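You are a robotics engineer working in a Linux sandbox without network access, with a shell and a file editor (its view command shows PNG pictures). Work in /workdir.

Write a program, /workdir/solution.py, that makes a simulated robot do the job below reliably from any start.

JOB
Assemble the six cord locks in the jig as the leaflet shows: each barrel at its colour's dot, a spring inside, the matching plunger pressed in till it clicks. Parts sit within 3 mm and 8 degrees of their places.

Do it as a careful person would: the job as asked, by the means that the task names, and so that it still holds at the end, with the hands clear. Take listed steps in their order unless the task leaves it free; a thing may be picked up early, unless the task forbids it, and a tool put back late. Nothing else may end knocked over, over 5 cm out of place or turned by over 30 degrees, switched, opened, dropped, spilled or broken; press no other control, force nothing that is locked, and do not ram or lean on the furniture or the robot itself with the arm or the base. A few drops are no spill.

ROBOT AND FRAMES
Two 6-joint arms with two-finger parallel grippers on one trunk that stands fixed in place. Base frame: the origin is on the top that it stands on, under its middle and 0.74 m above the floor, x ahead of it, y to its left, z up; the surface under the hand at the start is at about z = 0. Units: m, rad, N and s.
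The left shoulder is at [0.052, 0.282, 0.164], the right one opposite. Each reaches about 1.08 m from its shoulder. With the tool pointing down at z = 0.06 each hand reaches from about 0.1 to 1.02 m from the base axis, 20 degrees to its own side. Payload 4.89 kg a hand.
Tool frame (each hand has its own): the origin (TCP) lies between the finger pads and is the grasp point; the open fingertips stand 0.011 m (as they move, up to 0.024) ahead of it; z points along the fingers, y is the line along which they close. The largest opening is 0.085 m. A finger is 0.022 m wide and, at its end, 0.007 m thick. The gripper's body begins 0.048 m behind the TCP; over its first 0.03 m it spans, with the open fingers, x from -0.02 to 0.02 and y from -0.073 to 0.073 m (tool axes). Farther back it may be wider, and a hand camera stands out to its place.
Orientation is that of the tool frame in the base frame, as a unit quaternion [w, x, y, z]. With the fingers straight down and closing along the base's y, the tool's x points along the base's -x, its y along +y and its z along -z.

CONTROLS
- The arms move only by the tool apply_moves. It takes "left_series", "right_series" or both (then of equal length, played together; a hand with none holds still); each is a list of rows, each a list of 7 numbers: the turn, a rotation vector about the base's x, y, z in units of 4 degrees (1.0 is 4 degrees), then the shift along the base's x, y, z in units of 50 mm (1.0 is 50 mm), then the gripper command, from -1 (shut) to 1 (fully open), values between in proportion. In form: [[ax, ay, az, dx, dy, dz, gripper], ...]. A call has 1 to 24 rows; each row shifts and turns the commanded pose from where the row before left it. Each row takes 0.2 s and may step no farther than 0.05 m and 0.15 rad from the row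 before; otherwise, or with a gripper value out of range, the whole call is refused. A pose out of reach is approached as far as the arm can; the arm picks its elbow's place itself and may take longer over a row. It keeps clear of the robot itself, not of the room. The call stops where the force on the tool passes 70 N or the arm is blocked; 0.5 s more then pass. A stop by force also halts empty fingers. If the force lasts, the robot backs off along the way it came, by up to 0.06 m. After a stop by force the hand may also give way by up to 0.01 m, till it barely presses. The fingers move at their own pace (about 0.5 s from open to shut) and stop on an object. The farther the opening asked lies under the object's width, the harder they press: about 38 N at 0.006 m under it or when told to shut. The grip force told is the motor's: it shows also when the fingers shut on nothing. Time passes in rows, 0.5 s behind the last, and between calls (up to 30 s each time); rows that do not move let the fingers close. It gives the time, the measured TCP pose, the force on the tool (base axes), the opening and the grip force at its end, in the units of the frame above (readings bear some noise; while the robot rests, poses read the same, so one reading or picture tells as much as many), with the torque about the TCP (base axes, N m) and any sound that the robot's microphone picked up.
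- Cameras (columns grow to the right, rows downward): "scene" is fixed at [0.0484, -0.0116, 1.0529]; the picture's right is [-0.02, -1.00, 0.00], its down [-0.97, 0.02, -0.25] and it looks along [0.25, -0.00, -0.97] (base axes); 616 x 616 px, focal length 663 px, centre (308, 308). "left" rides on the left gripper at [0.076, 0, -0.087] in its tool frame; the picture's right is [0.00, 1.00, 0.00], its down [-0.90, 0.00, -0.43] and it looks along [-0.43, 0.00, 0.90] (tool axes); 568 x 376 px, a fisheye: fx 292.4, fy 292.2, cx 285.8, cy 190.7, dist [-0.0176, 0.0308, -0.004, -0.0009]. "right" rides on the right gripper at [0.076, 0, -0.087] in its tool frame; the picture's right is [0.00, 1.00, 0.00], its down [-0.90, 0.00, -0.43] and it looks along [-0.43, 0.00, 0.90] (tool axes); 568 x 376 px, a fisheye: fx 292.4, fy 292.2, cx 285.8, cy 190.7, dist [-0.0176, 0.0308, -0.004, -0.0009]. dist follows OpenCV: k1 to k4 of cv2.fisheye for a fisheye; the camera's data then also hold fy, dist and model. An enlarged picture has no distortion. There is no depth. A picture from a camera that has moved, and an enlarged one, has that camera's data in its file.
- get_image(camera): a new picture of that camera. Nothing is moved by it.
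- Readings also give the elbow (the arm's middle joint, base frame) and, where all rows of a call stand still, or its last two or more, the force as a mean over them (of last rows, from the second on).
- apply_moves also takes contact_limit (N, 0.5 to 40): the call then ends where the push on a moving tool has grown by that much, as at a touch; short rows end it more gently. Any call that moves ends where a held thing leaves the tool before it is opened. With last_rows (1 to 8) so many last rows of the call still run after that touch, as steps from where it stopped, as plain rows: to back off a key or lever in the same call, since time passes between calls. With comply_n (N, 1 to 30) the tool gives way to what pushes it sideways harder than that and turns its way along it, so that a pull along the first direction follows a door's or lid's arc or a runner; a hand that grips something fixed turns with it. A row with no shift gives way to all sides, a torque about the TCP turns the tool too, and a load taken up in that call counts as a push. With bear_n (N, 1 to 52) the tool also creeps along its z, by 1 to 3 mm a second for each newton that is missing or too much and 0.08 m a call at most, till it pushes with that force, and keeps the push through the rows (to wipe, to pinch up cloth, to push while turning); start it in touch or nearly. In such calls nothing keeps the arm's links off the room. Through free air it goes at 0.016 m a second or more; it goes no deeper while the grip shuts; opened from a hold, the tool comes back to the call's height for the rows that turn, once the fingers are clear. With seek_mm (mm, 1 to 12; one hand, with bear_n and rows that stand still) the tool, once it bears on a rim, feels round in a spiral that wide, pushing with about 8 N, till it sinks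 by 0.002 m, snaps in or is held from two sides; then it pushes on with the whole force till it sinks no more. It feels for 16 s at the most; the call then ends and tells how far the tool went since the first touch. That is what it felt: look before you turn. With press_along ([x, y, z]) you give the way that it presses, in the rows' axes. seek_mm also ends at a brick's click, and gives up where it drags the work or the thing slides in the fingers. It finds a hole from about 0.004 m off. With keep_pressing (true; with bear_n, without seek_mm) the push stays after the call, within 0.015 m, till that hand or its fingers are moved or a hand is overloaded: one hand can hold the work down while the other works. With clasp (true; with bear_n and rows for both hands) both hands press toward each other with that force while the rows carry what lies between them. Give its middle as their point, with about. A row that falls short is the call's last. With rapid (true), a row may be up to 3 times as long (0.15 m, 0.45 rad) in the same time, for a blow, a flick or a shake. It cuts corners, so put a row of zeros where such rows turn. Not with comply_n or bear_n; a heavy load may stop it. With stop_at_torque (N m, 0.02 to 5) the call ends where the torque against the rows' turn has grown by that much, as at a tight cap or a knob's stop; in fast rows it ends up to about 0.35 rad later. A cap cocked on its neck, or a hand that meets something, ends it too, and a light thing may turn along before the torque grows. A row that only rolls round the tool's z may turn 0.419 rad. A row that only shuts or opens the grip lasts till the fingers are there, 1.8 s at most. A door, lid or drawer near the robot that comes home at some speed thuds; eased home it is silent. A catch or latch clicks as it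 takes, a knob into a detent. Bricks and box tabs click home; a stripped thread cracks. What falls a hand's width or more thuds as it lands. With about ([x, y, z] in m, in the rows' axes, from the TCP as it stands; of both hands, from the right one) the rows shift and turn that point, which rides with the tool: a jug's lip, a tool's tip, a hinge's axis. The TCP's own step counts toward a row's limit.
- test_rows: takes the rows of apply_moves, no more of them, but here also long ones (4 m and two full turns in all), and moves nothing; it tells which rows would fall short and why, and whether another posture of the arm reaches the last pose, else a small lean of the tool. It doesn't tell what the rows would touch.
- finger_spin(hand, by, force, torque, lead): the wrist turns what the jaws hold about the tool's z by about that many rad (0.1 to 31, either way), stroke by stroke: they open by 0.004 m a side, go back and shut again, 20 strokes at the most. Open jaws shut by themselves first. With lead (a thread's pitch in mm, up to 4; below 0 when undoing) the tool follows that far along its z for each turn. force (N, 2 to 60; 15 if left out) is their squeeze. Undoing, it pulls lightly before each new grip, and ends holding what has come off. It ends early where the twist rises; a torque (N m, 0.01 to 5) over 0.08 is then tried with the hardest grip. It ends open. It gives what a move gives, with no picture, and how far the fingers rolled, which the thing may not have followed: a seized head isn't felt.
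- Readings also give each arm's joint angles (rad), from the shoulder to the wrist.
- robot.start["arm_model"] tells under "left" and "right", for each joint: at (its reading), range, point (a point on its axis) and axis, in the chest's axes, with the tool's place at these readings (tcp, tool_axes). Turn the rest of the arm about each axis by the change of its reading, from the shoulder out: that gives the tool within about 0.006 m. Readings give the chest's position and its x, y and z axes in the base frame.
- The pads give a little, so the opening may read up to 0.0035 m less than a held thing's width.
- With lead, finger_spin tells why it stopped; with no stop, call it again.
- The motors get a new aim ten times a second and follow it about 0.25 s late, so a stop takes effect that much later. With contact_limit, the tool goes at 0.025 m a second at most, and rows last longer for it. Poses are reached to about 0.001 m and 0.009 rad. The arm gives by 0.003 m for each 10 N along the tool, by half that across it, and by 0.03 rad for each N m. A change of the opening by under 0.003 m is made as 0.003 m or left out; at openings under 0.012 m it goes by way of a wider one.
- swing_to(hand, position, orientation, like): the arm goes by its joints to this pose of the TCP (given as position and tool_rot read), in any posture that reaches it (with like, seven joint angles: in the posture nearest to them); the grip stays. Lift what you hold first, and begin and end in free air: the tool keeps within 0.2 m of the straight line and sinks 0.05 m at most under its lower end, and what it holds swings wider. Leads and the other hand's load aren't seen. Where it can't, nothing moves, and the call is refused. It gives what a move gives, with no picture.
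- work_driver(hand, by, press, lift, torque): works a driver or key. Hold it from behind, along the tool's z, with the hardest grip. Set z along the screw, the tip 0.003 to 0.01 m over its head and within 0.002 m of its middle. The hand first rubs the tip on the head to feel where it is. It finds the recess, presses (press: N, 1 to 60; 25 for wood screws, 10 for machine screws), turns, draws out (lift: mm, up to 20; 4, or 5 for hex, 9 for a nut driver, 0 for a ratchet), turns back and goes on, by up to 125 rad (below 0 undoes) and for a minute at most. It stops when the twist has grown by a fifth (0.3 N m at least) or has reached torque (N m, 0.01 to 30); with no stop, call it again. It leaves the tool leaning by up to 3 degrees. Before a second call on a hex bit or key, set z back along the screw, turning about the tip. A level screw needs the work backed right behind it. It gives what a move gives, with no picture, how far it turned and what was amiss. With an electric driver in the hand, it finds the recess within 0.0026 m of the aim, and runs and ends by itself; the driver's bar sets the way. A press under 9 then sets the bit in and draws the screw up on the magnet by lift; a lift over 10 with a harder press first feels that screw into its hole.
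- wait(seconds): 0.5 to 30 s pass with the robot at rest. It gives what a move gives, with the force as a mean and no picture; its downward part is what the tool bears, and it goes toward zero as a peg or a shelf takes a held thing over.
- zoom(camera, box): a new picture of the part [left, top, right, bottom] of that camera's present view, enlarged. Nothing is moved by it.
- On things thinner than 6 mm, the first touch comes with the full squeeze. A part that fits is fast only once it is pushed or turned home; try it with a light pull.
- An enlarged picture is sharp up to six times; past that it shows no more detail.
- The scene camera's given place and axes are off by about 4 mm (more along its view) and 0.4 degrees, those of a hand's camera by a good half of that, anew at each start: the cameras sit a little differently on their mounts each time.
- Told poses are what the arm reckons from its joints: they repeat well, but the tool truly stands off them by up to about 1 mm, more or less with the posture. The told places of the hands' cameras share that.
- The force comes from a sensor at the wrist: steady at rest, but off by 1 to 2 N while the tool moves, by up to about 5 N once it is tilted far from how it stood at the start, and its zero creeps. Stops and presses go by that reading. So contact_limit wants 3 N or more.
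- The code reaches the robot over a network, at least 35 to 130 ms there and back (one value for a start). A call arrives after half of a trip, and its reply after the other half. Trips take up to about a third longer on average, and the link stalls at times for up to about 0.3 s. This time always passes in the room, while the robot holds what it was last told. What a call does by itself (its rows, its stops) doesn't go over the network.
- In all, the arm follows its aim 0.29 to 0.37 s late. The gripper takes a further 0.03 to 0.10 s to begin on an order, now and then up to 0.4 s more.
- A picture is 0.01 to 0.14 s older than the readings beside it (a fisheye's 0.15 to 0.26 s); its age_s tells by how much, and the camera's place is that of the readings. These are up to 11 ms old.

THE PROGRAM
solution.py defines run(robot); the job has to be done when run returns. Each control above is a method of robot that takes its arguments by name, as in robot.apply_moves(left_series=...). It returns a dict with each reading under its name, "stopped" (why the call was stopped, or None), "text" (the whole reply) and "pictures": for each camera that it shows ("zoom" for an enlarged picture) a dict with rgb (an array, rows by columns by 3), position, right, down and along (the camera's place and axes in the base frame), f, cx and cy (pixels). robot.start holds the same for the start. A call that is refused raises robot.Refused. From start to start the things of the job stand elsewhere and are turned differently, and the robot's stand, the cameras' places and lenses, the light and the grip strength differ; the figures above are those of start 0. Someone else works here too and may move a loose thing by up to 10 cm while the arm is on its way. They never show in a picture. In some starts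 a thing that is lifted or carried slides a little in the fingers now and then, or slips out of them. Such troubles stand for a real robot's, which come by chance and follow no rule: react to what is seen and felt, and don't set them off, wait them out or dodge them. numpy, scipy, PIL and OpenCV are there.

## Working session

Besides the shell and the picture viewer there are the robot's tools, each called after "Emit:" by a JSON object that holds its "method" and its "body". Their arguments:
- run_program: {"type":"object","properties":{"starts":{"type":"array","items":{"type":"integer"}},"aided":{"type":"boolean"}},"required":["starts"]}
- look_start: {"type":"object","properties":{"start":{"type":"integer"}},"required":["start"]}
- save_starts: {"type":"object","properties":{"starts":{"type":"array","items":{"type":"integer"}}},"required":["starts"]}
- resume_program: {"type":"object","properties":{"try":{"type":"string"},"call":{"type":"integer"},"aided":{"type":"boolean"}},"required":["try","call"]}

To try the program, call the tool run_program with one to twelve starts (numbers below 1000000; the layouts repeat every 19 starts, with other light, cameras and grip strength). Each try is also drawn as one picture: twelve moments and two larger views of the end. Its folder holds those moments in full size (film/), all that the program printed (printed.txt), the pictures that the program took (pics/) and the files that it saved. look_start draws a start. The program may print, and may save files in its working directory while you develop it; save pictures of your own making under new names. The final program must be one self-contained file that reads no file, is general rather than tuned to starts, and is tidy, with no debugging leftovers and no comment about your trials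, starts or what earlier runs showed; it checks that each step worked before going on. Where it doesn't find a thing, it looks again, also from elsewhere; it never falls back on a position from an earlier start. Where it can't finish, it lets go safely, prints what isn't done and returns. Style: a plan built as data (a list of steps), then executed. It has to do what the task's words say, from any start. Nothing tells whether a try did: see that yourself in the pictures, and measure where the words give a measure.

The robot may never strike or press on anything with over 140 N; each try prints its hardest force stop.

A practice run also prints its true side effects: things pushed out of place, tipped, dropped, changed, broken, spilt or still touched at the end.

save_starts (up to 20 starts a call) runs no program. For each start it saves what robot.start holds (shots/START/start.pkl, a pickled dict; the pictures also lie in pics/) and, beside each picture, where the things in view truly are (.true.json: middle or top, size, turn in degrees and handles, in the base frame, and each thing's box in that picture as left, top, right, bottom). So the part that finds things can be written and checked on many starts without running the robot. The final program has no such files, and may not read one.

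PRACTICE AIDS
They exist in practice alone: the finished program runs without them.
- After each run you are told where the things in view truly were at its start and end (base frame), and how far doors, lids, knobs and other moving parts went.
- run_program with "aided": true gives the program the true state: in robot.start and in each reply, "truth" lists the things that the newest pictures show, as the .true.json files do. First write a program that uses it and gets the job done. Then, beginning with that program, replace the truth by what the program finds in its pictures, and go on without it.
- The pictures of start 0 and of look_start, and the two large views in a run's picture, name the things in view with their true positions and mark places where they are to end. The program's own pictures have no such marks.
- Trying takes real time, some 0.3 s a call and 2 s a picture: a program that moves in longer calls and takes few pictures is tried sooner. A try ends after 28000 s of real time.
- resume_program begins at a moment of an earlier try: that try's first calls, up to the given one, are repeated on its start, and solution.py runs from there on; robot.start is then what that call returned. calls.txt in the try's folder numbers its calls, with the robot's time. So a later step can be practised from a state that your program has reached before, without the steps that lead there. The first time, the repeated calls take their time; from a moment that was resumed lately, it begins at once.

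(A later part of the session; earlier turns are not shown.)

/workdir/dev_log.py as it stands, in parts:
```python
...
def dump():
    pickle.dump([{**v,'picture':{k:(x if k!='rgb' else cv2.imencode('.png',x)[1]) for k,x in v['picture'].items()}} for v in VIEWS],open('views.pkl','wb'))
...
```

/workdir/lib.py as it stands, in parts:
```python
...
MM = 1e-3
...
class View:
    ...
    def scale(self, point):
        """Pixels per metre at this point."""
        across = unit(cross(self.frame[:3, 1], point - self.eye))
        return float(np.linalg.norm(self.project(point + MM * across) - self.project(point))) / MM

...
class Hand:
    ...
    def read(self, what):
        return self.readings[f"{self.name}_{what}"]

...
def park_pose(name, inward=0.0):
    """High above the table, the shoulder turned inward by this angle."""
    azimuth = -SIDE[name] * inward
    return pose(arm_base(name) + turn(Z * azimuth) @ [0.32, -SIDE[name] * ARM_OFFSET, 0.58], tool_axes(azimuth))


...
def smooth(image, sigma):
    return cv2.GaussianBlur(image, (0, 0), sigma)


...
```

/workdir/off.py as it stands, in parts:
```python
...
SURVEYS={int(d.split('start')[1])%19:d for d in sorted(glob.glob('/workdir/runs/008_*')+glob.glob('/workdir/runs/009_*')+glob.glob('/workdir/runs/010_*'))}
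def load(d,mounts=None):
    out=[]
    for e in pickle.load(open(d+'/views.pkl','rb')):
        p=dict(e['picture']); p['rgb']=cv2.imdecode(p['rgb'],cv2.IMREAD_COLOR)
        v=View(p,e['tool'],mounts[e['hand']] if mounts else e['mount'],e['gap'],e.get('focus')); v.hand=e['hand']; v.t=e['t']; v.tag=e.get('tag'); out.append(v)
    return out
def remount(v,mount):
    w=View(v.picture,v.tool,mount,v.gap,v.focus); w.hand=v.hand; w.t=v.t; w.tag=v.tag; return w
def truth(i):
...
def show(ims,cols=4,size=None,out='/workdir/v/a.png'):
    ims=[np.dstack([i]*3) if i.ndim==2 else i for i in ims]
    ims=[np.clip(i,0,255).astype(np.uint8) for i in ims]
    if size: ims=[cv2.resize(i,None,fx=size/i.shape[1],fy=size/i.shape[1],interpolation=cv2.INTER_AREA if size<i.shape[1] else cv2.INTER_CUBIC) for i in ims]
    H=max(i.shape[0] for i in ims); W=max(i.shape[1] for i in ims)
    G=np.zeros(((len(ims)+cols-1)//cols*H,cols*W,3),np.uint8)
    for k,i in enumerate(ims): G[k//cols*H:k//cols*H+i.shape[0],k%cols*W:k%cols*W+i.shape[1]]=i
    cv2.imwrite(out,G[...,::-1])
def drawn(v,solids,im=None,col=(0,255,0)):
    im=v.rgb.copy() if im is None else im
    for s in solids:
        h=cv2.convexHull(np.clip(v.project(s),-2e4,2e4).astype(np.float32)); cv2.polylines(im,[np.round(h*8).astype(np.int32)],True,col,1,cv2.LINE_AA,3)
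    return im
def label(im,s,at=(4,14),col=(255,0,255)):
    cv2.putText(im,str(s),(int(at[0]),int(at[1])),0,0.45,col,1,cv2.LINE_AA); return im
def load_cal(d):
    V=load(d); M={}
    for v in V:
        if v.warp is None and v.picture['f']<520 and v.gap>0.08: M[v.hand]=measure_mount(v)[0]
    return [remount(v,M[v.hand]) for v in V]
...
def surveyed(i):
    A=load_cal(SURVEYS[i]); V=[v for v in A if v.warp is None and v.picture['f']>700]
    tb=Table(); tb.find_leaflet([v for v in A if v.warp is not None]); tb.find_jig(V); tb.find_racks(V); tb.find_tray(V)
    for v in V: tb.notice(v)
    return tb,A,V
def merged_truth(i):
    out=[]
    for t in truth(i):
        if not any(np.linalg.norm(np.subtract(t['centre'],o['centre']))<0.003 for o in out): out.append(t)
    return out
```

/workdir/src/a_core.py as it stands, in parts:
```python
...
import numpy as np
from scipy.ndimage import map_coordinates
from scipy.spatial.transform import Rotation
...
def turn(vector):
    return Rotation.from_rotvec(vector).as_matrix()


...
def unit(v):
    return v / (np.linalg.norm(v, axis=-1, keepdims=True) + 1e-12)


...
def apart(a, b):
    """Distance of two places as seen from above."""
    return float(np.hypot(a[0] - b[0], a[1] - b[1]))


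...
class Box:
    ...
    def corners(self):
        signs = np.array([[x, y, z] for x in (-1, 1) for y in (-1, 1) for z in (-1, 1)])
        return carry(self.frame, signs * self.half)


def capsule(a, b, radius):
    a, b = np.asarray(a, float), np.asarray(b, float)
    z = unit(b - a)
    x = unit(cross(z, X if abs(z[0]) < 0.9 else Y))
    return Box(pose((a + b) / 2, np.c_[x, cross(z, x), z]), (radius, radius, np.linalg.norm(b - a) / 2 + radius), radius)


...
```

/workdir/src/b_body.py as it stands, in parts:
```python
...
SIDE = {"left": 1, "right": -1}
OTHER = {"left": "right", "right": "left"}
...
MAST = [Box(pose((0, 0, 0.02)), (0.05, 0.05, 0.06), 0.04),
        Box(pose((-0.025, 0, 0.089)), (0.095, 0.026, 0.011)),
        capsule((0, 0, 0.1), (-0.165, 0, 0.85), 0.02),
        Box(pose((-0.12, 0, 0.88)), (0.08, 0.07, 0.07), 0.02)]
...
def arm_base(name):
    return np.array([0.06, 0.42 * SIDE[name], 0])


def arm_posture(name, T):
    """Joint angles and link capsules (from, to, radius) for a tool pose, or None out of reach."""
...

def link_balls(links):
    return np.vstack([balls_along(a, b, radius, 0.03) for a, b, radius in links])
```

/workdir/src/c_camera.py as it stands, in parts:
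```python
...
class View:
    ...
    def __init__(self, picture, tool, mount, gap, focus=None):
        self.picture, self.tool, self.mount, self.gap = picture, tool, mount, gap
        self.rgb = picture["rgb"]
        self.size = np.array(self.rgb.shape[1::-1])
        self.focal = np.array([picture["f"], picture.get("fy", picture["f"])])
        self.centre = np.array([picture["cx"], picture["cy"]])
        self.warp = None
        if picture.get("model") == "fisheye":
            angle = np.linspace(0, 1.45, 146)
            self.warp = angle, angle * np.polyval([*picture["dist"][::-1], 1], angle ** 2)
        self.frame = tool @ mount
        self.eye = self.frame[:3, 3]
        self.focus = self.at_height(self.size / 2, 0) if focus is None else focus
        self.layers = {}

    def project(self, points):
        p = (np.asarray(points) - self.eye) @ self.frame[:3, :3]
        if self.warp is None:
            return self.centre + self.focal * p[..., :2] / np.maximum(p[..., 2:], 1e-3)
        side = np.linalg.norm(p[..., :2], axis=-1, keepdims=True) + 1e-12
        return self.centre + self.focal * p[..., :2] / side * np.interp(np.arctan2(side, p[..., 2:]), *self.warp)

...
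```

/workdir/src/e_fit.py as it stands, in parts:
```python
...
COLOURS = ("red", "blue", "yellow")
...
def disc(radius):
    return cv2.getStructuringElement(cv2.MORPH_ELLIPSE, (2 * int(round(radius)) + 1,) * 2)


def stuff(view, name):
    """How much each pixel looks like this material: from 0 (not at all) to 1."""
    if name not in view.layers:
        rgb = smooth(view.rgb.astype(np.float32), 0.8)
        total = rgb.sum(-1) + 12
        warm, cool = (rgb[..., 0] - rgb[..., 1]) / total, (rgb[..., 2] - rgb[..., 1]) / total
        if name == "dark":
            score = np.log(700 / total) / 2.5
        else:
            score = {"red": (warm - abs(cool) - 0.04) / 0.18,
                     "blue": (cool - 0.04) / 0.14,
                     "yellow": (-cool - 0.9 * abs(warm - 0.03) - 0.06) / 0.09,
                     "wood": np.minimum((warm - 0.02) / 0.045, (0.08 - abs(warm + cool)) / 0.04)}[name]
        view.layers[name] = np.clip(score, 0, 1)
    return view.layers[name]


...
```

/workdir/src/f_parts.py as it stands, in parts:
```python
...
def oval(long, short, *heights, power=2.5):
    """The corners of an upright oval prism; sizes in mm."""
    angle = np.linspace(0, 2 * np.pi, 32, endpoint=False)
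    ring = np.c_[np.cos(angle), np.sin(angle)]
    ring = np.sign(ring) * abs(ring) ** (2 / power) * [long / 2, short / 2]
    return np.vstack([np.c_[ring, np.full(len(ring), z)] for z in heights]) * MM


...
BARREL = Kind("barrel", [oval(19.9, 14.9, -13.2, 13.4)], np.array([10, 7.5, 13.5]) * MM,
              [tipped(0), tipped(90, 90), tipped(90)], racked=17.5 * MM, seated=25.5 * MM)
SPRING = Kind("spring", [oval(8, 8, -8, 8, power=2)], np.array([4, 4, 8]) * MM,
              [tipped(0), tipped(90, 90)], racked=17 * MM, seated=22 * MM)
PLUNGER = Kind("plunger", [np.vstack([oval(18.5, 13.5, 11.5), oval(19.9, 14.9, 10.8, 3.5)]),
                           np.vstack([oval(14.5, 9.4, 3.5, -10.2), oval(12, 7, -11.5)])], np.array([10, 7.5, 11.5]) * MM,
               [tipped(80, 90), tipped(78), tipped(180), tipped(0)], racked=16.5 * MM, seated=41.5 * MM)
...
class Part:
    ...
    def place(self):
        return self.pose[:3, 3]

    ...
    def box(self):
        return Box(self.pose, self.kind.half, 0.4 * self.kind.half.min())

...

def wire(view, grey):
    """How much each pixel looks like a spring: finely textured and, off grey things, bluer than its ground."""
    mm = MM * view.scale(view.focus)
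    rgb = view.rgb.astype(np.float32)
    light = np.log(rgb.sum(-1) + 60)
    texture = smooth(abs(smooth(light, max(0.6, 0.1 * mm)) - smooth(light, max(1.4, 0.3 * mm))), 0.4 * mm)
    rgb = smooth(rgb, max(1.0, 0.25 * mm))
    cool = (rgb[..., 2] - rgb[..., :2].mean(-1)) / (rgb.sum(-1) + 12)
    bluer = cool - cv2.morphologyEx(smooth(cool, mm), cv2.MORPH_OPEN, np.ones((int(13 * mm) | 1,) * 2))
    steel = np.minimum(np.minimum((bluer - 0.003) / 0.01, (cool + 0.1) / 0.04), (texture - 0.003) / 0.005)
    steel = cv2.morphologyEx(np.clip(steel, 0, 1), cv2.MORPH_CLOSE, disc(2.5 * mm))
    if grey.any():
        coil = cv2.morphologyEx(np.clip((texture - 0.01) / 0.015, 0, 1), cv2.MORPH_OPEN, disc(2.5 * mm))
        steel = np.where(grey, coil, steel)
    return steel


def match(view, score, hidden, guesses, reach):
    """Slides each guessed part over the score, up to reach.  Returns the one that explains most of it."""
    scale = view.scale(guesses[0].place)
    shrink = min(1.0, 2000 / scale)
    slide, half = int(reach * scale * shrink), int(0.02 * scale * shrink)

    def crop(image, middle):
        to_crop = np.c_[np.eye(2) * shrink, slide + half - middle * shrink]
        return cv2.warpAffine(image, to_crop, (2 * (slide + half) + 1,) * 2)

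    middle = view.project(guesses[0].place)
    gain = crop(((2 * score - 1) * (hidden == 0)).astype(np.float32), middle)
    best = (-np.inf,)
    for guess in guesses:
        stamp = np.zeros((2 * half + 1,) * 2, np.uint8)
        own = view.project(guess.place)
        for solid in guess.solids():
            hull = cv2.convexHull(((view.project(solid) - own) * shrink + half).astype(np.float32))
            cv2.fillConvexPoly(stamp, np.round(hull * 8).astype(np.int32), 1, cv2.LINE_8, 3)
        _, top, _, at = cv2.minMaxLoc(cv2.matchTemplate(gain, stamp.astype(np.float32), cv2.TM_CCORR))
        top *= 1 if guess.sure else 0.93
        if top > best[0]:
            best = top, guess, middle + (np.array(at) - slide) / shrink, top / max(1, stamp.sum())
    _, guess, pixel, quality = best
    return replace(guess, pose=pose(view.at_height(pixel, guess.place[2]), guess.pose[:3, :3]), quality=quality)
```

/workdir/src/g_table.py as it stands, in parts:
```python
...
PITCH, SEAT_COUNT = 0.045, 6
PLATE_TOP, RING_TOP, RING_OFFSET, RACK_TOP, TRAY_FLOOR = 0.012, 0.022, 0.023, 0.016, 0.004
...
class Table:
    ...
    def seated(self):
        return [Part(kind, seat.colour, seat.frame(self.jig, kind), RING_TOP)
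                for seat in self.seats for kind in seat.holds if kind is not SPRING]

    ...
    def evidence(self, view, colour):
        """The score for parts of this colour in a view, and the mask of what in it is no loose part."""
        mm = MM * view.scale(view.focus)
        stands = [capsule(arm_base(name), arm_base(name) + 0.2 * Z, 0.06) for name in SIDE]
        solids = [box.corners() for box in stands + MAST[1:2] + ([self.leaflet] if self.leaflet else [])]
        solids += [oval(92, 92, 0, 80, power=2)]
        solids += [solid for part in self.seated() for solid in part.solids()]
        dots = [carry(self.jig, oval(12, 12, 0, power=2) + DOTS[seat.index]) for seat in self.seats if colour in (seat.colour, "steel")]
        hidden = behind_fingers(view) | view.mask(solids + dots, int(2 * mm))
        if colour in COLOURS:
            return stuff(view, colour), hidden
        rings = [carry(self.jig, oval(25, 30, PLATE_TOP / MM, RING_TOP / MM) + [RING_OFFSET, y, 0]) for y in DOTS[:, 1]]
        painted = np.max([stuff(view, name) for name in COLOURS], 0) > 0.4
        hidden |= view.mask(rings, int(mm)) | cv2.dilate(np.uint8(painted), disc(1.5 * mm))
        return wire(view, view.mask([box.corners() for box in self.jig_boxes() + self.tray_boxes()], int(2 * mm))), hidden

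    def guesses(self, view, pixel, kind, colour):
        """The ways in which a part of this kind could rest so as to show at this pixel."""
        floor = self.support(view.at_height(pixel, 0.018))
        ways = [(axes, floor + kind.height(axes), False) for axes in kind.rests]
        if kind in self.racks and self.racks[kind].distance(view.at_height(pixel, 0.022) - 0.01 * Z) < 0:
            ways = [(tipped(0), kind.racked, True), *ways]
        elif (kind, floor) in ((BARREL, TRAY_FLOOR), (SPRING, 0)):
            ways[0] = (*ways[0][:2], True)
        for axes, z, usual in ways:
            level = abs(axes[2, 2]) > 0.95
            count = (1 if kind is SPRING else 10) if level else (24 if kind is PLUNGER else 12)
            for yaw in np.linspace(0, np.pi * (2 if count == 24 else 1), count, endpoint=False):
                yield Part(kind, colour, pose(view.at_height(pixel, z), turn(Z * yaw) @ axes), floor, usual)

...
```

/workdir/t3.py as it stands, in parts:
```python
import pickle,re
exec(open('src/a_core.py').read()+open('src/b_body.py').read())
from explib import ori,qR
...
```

View /workdir/v/a.png

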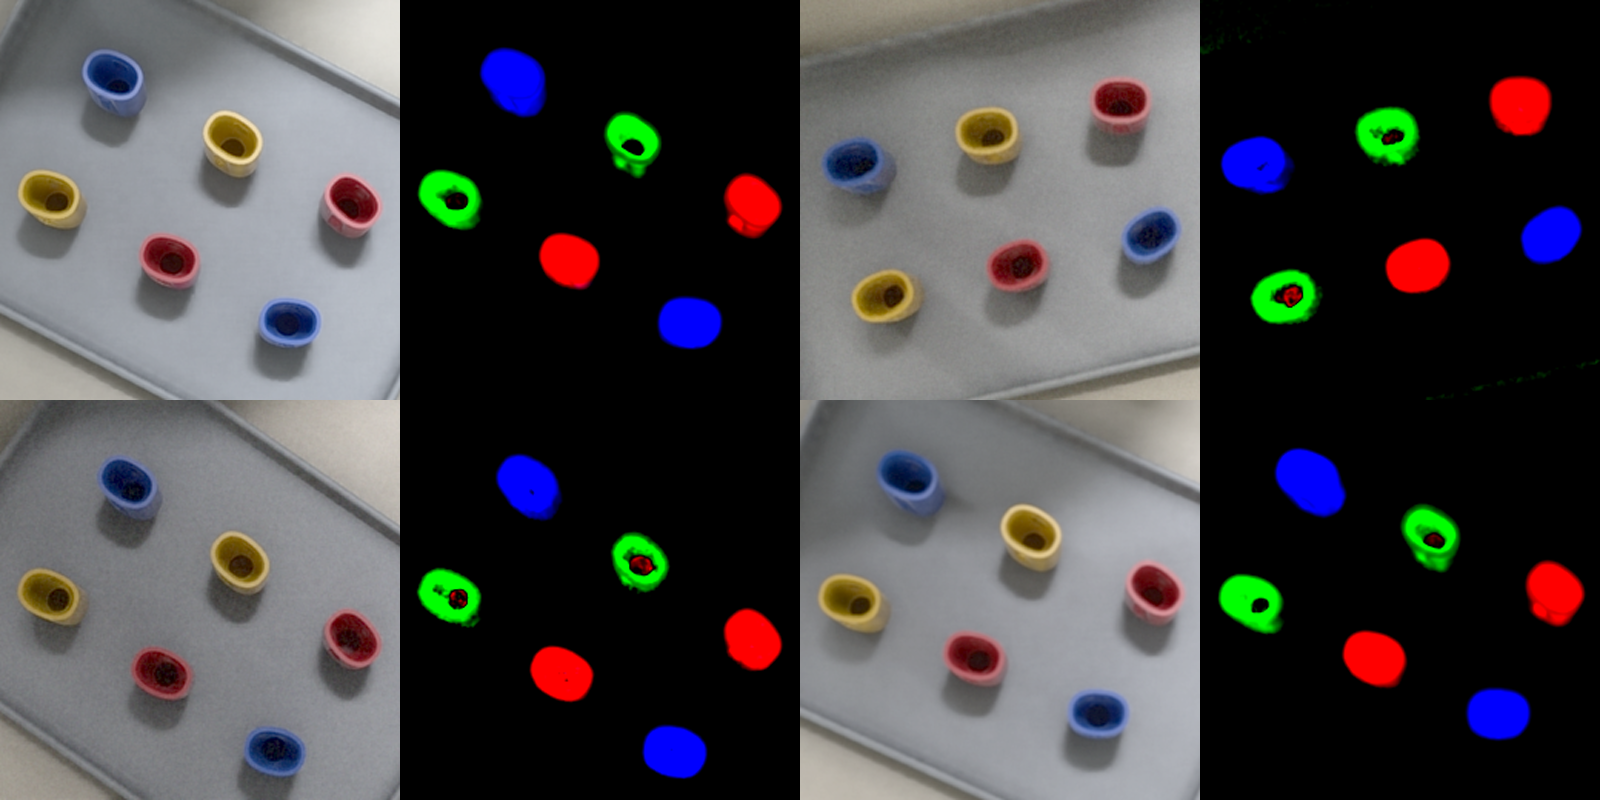

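```bash
cd /workdir && python3 - <<'E'
import re
def sub(f,a,b):
    s=open('src/'+f).read(); assert a in s,(f,a); open('src/'+f,'w').write(s.replace(a,b))
sub('e_fit.py','''        view.layers[name] = np.clip(score, 0, 1)
''','''        if name in COLOURS:
            solid = score > 0.5
            score = score + (binary_fill_holes(solid) & ~solid) * 9
        view.layers[name] = np.clip(score, 0, 1).astype(np.float32)
''')
sub('a_core.py','import map_coordinates','import binary_fill_holes, map_coordinates')
sub('f_parts.py','top *= 1 if guess.sure else 0.93','top *= 1 if guess.sure else 0.85')
sub('f_parts.py','''    if grey.any():
        coil = cv2.morphologyEx(np.clip((texture - 0.01) / 0.015, 0, 1), cv2.MORPH_OPEN, disc(2.5 * mm))
        steel = np.where(grey, coil, steel)
    return steel
''','''    coil = np.clip((texture - 0.01) / 0.015, 0, 1) * (mm > 3)
    return np.where(grey, cv2.morphologyEx(coil, cv2.MORPH_OPEN, disc(2.5 * mm)), steel) if grey.any() else steel
''')
sub('g_table.py','''        stands = [capsule(arm_base(name), arm_base(name) + 0.2 * Z, 0.06) for name in SIDE]
        solids = [box.corners() for box in stands + MAST[1:2] + ([self.leaflet] if self.leaflet else [])]
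        solids += [oval(92, 92, 0, 80, power=2)]
''','''        solids = view.body + ([self.leaflet.corners()] if self.leaflet else [])
''')
sub('b_body.py','''def link_balls(links):''','''def body_solids(tools):
    """Convex solids that cover the mast and the arms' lower links, for these tool poses."""
    globe = unit(np.array([v for v in product((-1, 0, 1), repeat=3) if any(v)], float)) * 1.1
    rim = turn(np.outer(np.arange(16), Z) * np.pi / 8) @ X
    solids = [MAST[1].corners(), np.vstack([0.047 * rim, 0.04 * rim + 0.03 * Z])]
    for name, T in tools.items():
        solids.append(arm_base(name) + np.vstack([0.078 * rim, 0.065 * rim + 0.1 * Z]))
        solids += [np.vstack([a + radius * globe, b + radius * globe]) for a, b, radius in arm_posture(name, T)[1][:4]]
    return solids


def link_balls(links):''')
sub('c_camera.py','        self.layers = {}\n','        self.body, self.layers = [], {}\n')
s=open('off.py').read()
s=s.replace("v.tag=e.get('tag');","v.tag=e.get('tag'); v.body=body_solids({v.hand:v.tool,OTHER[v.hand]:park_pose(OTHER[v.hand])});").replace("w.tag=v.tag;","w.tag=v.tag; w.body=v.body;")
open('off.py','w').write(s)
E
cat > t_survey.py <<'E'
exec(open('off.py').read())
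TB={}; ims=[]
for i in sorted(SURVEYS):
    tb,A,V=surveyed(i); TB[i]=tb
    msg=[]; used=set(); errs=[]
    for q in merged_truth(i):
        if not q['name'].endswith(('barrel','spring','plunger')): continue
        c=[p for p in tb.parts if apart(p.place,q['centre'])<0.008]
        if not c: msg.append(f"MISS {q['name']} {q['centre']}"); continue
        p=c[0]; used.add(p); errs.append(apart(p.place,q['centre'])*1000)
        if p.kind.name not in q['name'] or abs(p.place[2]-q['centre'][2])>0.0025: msg.append(f"WRONG {q['name']} {q['centre']} {p} z{p.place[2]:.3f} q{p.quality:.2f}")
    n=[sum(p.kind is k for p in tb.parts) for k in(BARREL,SPRING,PLUNGER)]
    S=sorted([p for p in tb.parts if p.kind is SPRING],key=lambda p:-p.quality)
    print(i,n,f'maxerr {max(errs):.1f}',' '.join(f"{p.quality:.2f}{'' if p.sure else '?'}" for p in S),*msg)
    for p in S:
        if not p.sure or p.quality<0.5 or (len(S)>6 and p not in used):
            v=min(V,key=lambda v:np.abs(v.project(p.place)-284).max()); c=np.clip(v.project(p.place).astype(int),40,528); im=drawn(v,p.solids())
            ims.append(label(cv2.resize(im[c[1]-40:c[1]+40,c[0]-40:c[0]+40],None,fx=2,fy=2),f'{i} {p.quality:.2f}'))
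show(ims,10)
pickle.dump({i:{k:(v if k not in('racks','parts','seats') else None) for k,v in vars(tb).items()}|dict(racks={k.name:(b.frame,b.half) for k,b in tb.racks.items()},leaflet=(tb.leaflet.frame,tb.leaflet.half),parts=[(p.kind.name,p.colour,p.pose,p.floor,p.sure,p.quality) for p in tb.parts]) for i,tb in TB.items()},open('tables.pkl','wb'))
E
python3 t_survey.py
```

```text
0 [6, 7, 6] maxerr 2.8 0.80 0.77 0.72 0.70 0.62 0.59 0.47
1 [6, 6, 6] maxerr 1.7 0.79 0.77 0.76 0.73 0.72 0.58
2 [5, 9, 7] maxerr 2.7 0.92 0.72 0.72 0.63 0.58 0.55 0.47? 0.45? 0.38? WRONG yellow barrel [0.218, 0.423, 0.018] yellow plunger z0.016 q0.54
3 [6, 8, 6] maxerr 4.4 0.87 0.82 0.74 0.71 0.67 0.65 0.50? 0.36?
4 [6, 7, 6] maxerr 2.4 0.90 0.87 0.75 0.74 0.64 0.64 0.38
5 [6, 7, 6] maxerr 2.6 0.74 0.74 0.72 0.71 0.64 0.63 0.56?
6 [6, 5, 6] maxerr 2.4 0.94 0.89 0.69 0.66 0.62
7 [6, 6, 6] maxerr 3.4 0.89 0.75 0.69 0.63 0.58 0.54
8 [6, 6, 6] maxerr 2.9 0.82 0.81 0.74 0.67 0.47 0.45
9 [6, 6, 6] maxerr 1.4 0.88 0.85 0.71 0.67 0.51 0.38
10 [6, 6, 6] maxerr 2.6 0.78 0.77 0.77 0.65 0.65 0.48
11 [6, 7, 6] maxerr 2.0 0.88 0.77 0.68 0.62 0.61 0.53 0.48?
12 [6, 7, 6] maxerr 2.1 0.95 0.92 0.90 0.69 0.66 0.63 0.52?
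13 [6, 8, 6] maxerr 1.9 0.85 0.85 0.81 0.71 0.60 0.40 0.40 0.40?
14 [5, 6, 7] maxerr 3.2 0.82 0.80 0.78 0.74 0.63 0.49 WRONG yellow barrel [0.209, 0.402, 0.018] yellow plunger z0.016 q0.54
15 [6, 7, 6] maxerr 3.4 0.83 0.78 0.76 0.64 0.64 0.60 0.42?
16 [6, 6, 6] maxerr 1.3 0.85 0.72 0.65 0.60 0.58 0.56
17 [5, 7, 7] maxerr 1.7 0.88 0.88 0.82 0.79 0.78 0.73? 0.65 WRONG yellow barrel [0.222, 0.322, 0.018] yellow plunger z0.016 q0.69
18 [4, 7, 8] maxerr 3.3 0.89 0.86 0.82 0.79 0.64? 0.63 0.56 WRONG yellow barrel [0.244, 0.412, 0.018] yellow plunger z0.016 q0.60 WRONG yellow barrel [0.256, 0.349, 0.018] yellow plunger z0.016 q0.71
```

View /workdir/v/a.png

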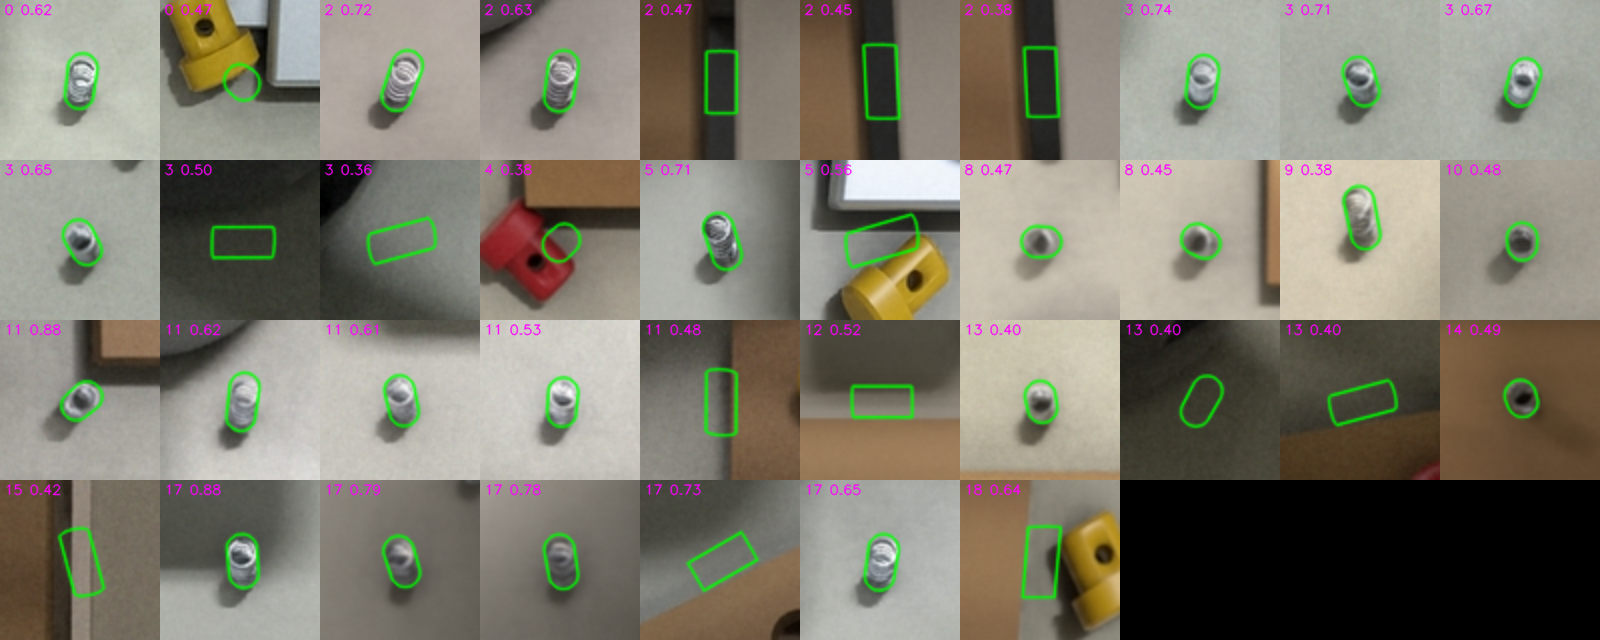

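```bash
cd /workdir && cat > t1.py <<'E'
exec(open('off.py').read())
def maps(v):
    mm=MM*v.scale(v.focus); rgb=v.rgb.astype(np.float32); f=smooth(rgb,max(1.0,0.25*mm)); cool=(f[...,2]-f[...,0]*0.5-f[...,1]*0.5)/(f.sum(-1)+12)
    top=cool-cv2.morphologyEx(smooth(cool,1.0*mm),cv2.MORPH_OPEN,np.ones((int(13*mm)|1,)*2))
    g=np.log(rgb.sum(-1)+60); d=smooth(g,max(0.8,0.15*mm))-smooth(g,max(1.6,0.4*mm))
    gy,gx=np.gradient(d*max(1,0.2*mm)); a,b,c=(smooth(q,1.0*mm) for q in(gx*gx,gx*gy,gy*gy))
    l2=np.sqrt(np.maximum((a+c)/2-np.hypot((a-c)/2,b),0))
    return top,l2
ims=[]
L=[]
for i in (17,8,6):
    V=[v for v in load_cal(SURVEYS[i]) if v.warp is None and v.picture['f']>700 and v.hand=='right']; L.append(V[-1])
V=load('runs/012_start15'); L+=[V[20],V[25],V[2]]
for v in L:
    top,e=maps(v); print(np.median(e).round(4),e.max().round(3),end=' | ')
    ims+=[v.rgb,top*8000,e*20000]
show(ims,6,310)
E
python3 t1.py
```

```text
0.002 0.081 | 0.0012 0.042 | 0.0009 0.064 | 0.0057 0.054 | 0.0038 0.066 | 0.0026 0.061 | 
```

View /workdir/v/a.png

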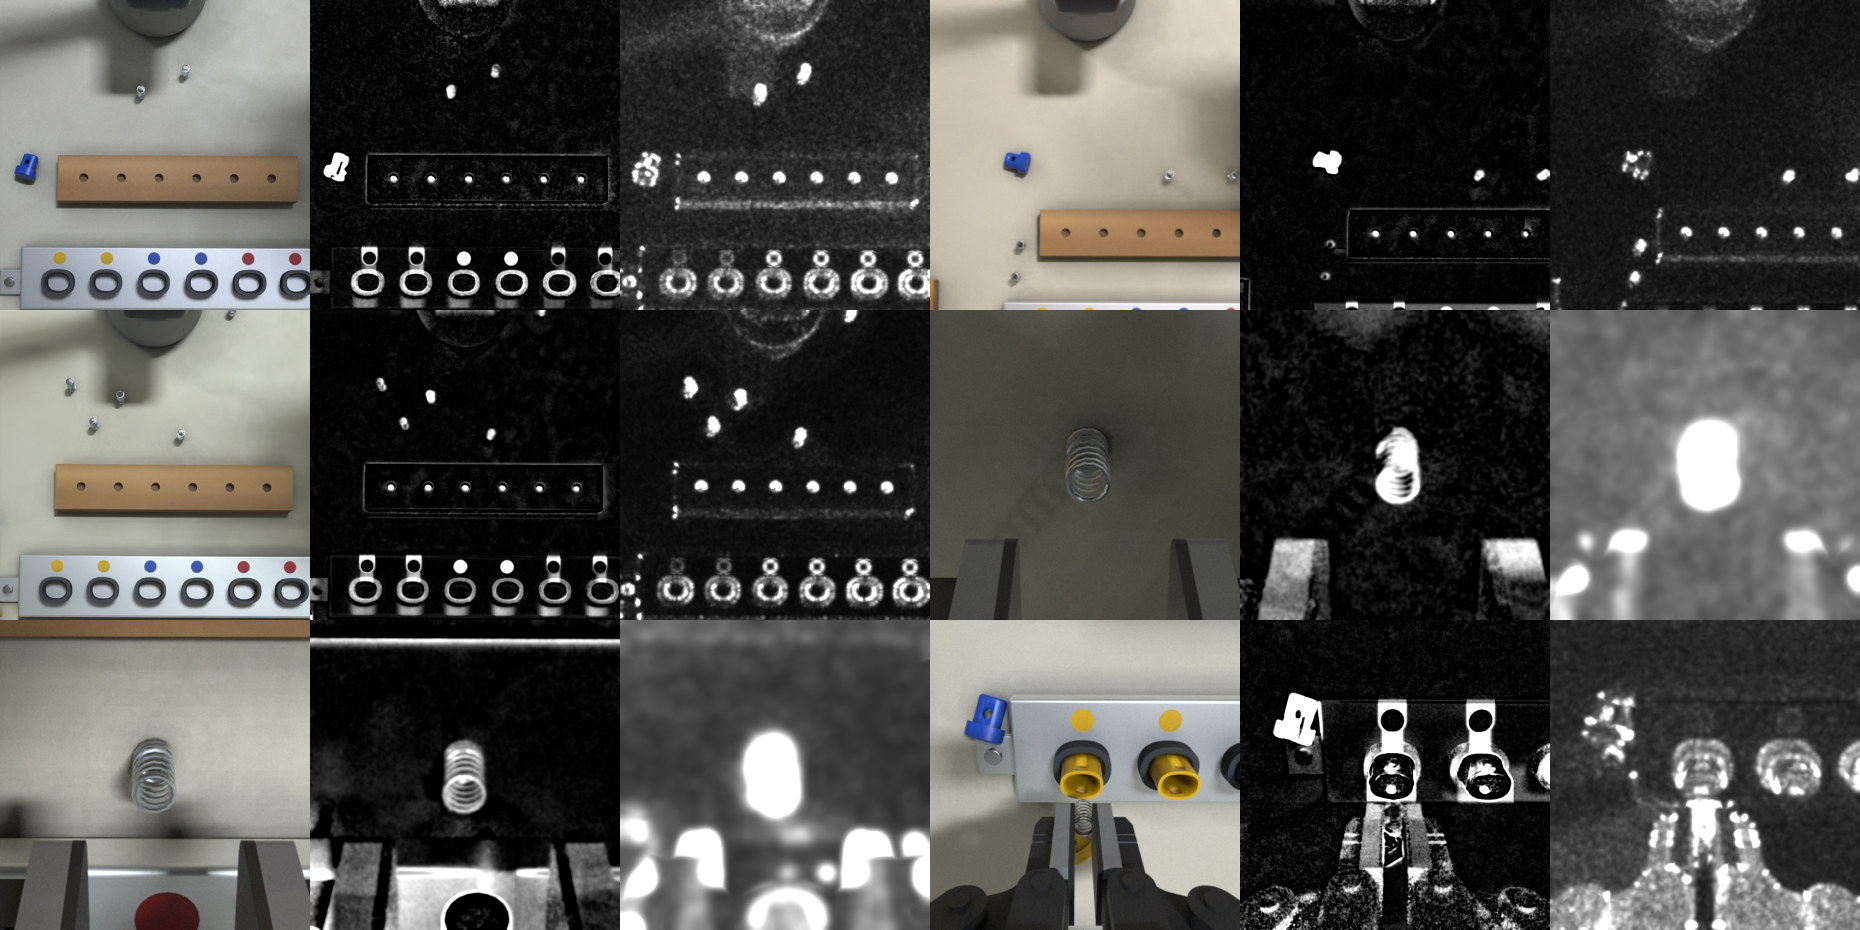

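```bash
cd /workdir && cat > ed.py <<'E'
import re
def sub(f,a,b,n=1):
    s=open('/workdir/src/'+f).read(); assert s.count(a)>=1,(f,a); assert n!=1 or s.count(a)==1,('many',f,a); open('/workdir/src/'+f,'w').write(s.replace(a,b))
def put(f,name,new):
    """replace def name (function or method) by new text"""
    s=open('/workdir/src/'+f).read()
    m=re.search(r'^( *)def '+name+r'\(.*?(?=\n+(?:\1(?:def |@|class |[A-Z#])| {0,0}[^\s])|\n*\Z)',s,re.S|re.M); assert m,name
    open('/workdir/src/'+f,'w').write(s[:m.start()]+new.strip('\n')+s[m.end():])
E
python3 - <<'E'
from ed import *
put('f_parts.py','wire','''
def wire(view, grey):
    """How much each pixel looks like a spring: curly and, off grey things, bluer than its ground."""
    mm = MM * view.scale(view.focus)
    rgb = view.rgb.astype(np.float32)
    light = np.log(rgb.sum(-1) + 60)
    down, across = np.gradient((smooth(light, max(0.8, 0.15 * mm)) - smooth(light, max(1.6, 0.4 * mm))) * max(1, 0.2 * mm))
    a, b, c = (smooth(square, mm) for square in (across * across, across * down, down * down))
    curly = np.sqrt(np.maximum((a + c) / 2 - np.hypot((a - c) / 2, b), 0))
    curly -= 1.5 * np.median(curly)
    rgb = smooth(rgb, max(1.0, 0.25 * mm))
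    cool = (rgb[..., 2] - rgb[..., :2].mean(-1)) / (rgb.sum(-1) + 12)
    bluer = cool - cv2.morphologyEx(smooth(cool, mm), cv2.MORPH_OPEN, np.ones((int(13 * mm) | 1,) * 2))
    steel = np.min([(bluer - 0.002) / 0.008, (cool + 0.1) / 0.04, (curly - 0.002) / 0.005], 0)
    steel = cv2.morphologyEx(np.clip(steel, 0, 1), cv2.MORPH_CLOSE, disc(2.5 * mm))
    coil = np.clip((curly - 0.005) / 0.015, 0, 1) * (mm > 3)
    return np.where(grey, cv2.morphologyEx(coil, cv2.MORPH_OPEN, disc(2 * mm)), steel) if grey.any() else steel
''')
sub('g_table.py','''        elif (kind, floor) in ((BARREL, TRAY_FLOOR), (SPRING, 0)):
            ways[0] = (*ways[0][:2], True)
''','''        elif (kind, floor) in ((BARREL, TRAY_FLOOR), (SPRING, 0)):
            ways[0] = (*ways[0][:2], True)
        elif floor == TRAY_FLOOR and len(self.seated()) < SEAT_COUNT:
            ways = []
''')
E
python3 t_survey.py
```

```text
0 [6, 6, 6] maxerr 2.8 0.84 0.83 0.81 0.80 0.73 0.72
1 [6, 6, 6] maxerr 1.7 0.86 0.86 0.83 0.82 0.79 0.75
2 [5, 6, 6] maxerr 2.8 0.96 0.80 0.77 0.73 0.69 0.68 MISS yellow barrel [0.218, 0.423, 0.018]
3 [6, 6, 6] maxerr 4.4 0.87 0.86 0.82 0.79 0.75 0.73
4 [6, 6, 6] maxerr 2.2 0.88 0.88 0.83 0.82 0.76 0.69
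5 [6, 6, 6] maxerr 2.6 0.84 0.83 0.83 0.81 0.76 0.75
6 [6, 5, 6] maxerr 2.4 0.97 0.93 0.79 0.74 0.72
7 [6, 6, 6] maxerr 3.4 0.93 0.79 0.78 0.75 0.69 0.58
8 [6, 6, 6] maxerr 2.9 0.87 0.87 0.83 0.76 0.60 0.58
9 [6, 6, 6] maxerr 1.4 0.93 0.90 0.76 0.68 0.63 0.49
10 [6, 6, 6] maxerr 2.6 0.86 0.84 0.81 0.76 0.73 0.66
11 [6, 6, 6] maxerr 2.0 0.92 0.85 0.82 0.72 0.69 0.66
12 [6, 6, 6] maxerr 2.1 0.97 0.95 0.94 0.79 0.78 0.71
13 [6, 6, 6] maxerr 1.7 0.86 0.84 0.77 0.62 0.60 0.51
14 [6, 6, 6] maxerr 1.6 0.89 0.87 0.87 0.82 0.72 0.49
15 [6, 6, 6] maxerr 3.4 0.89 0.85 0.85 0.76 0.73 0.70
16 [6, 6, 6] maxerr 1.3 0.90 0.79 0.77 0.71 0.70 0.69
17 [6, 6, 6] maxerr 1.7 0.95 0.92 0.86 0.86 0.85 0.78
18 [6, 6, 6] maxerr 1.4 0.93 0.88 0.85 0.85 0.70 0.63
```

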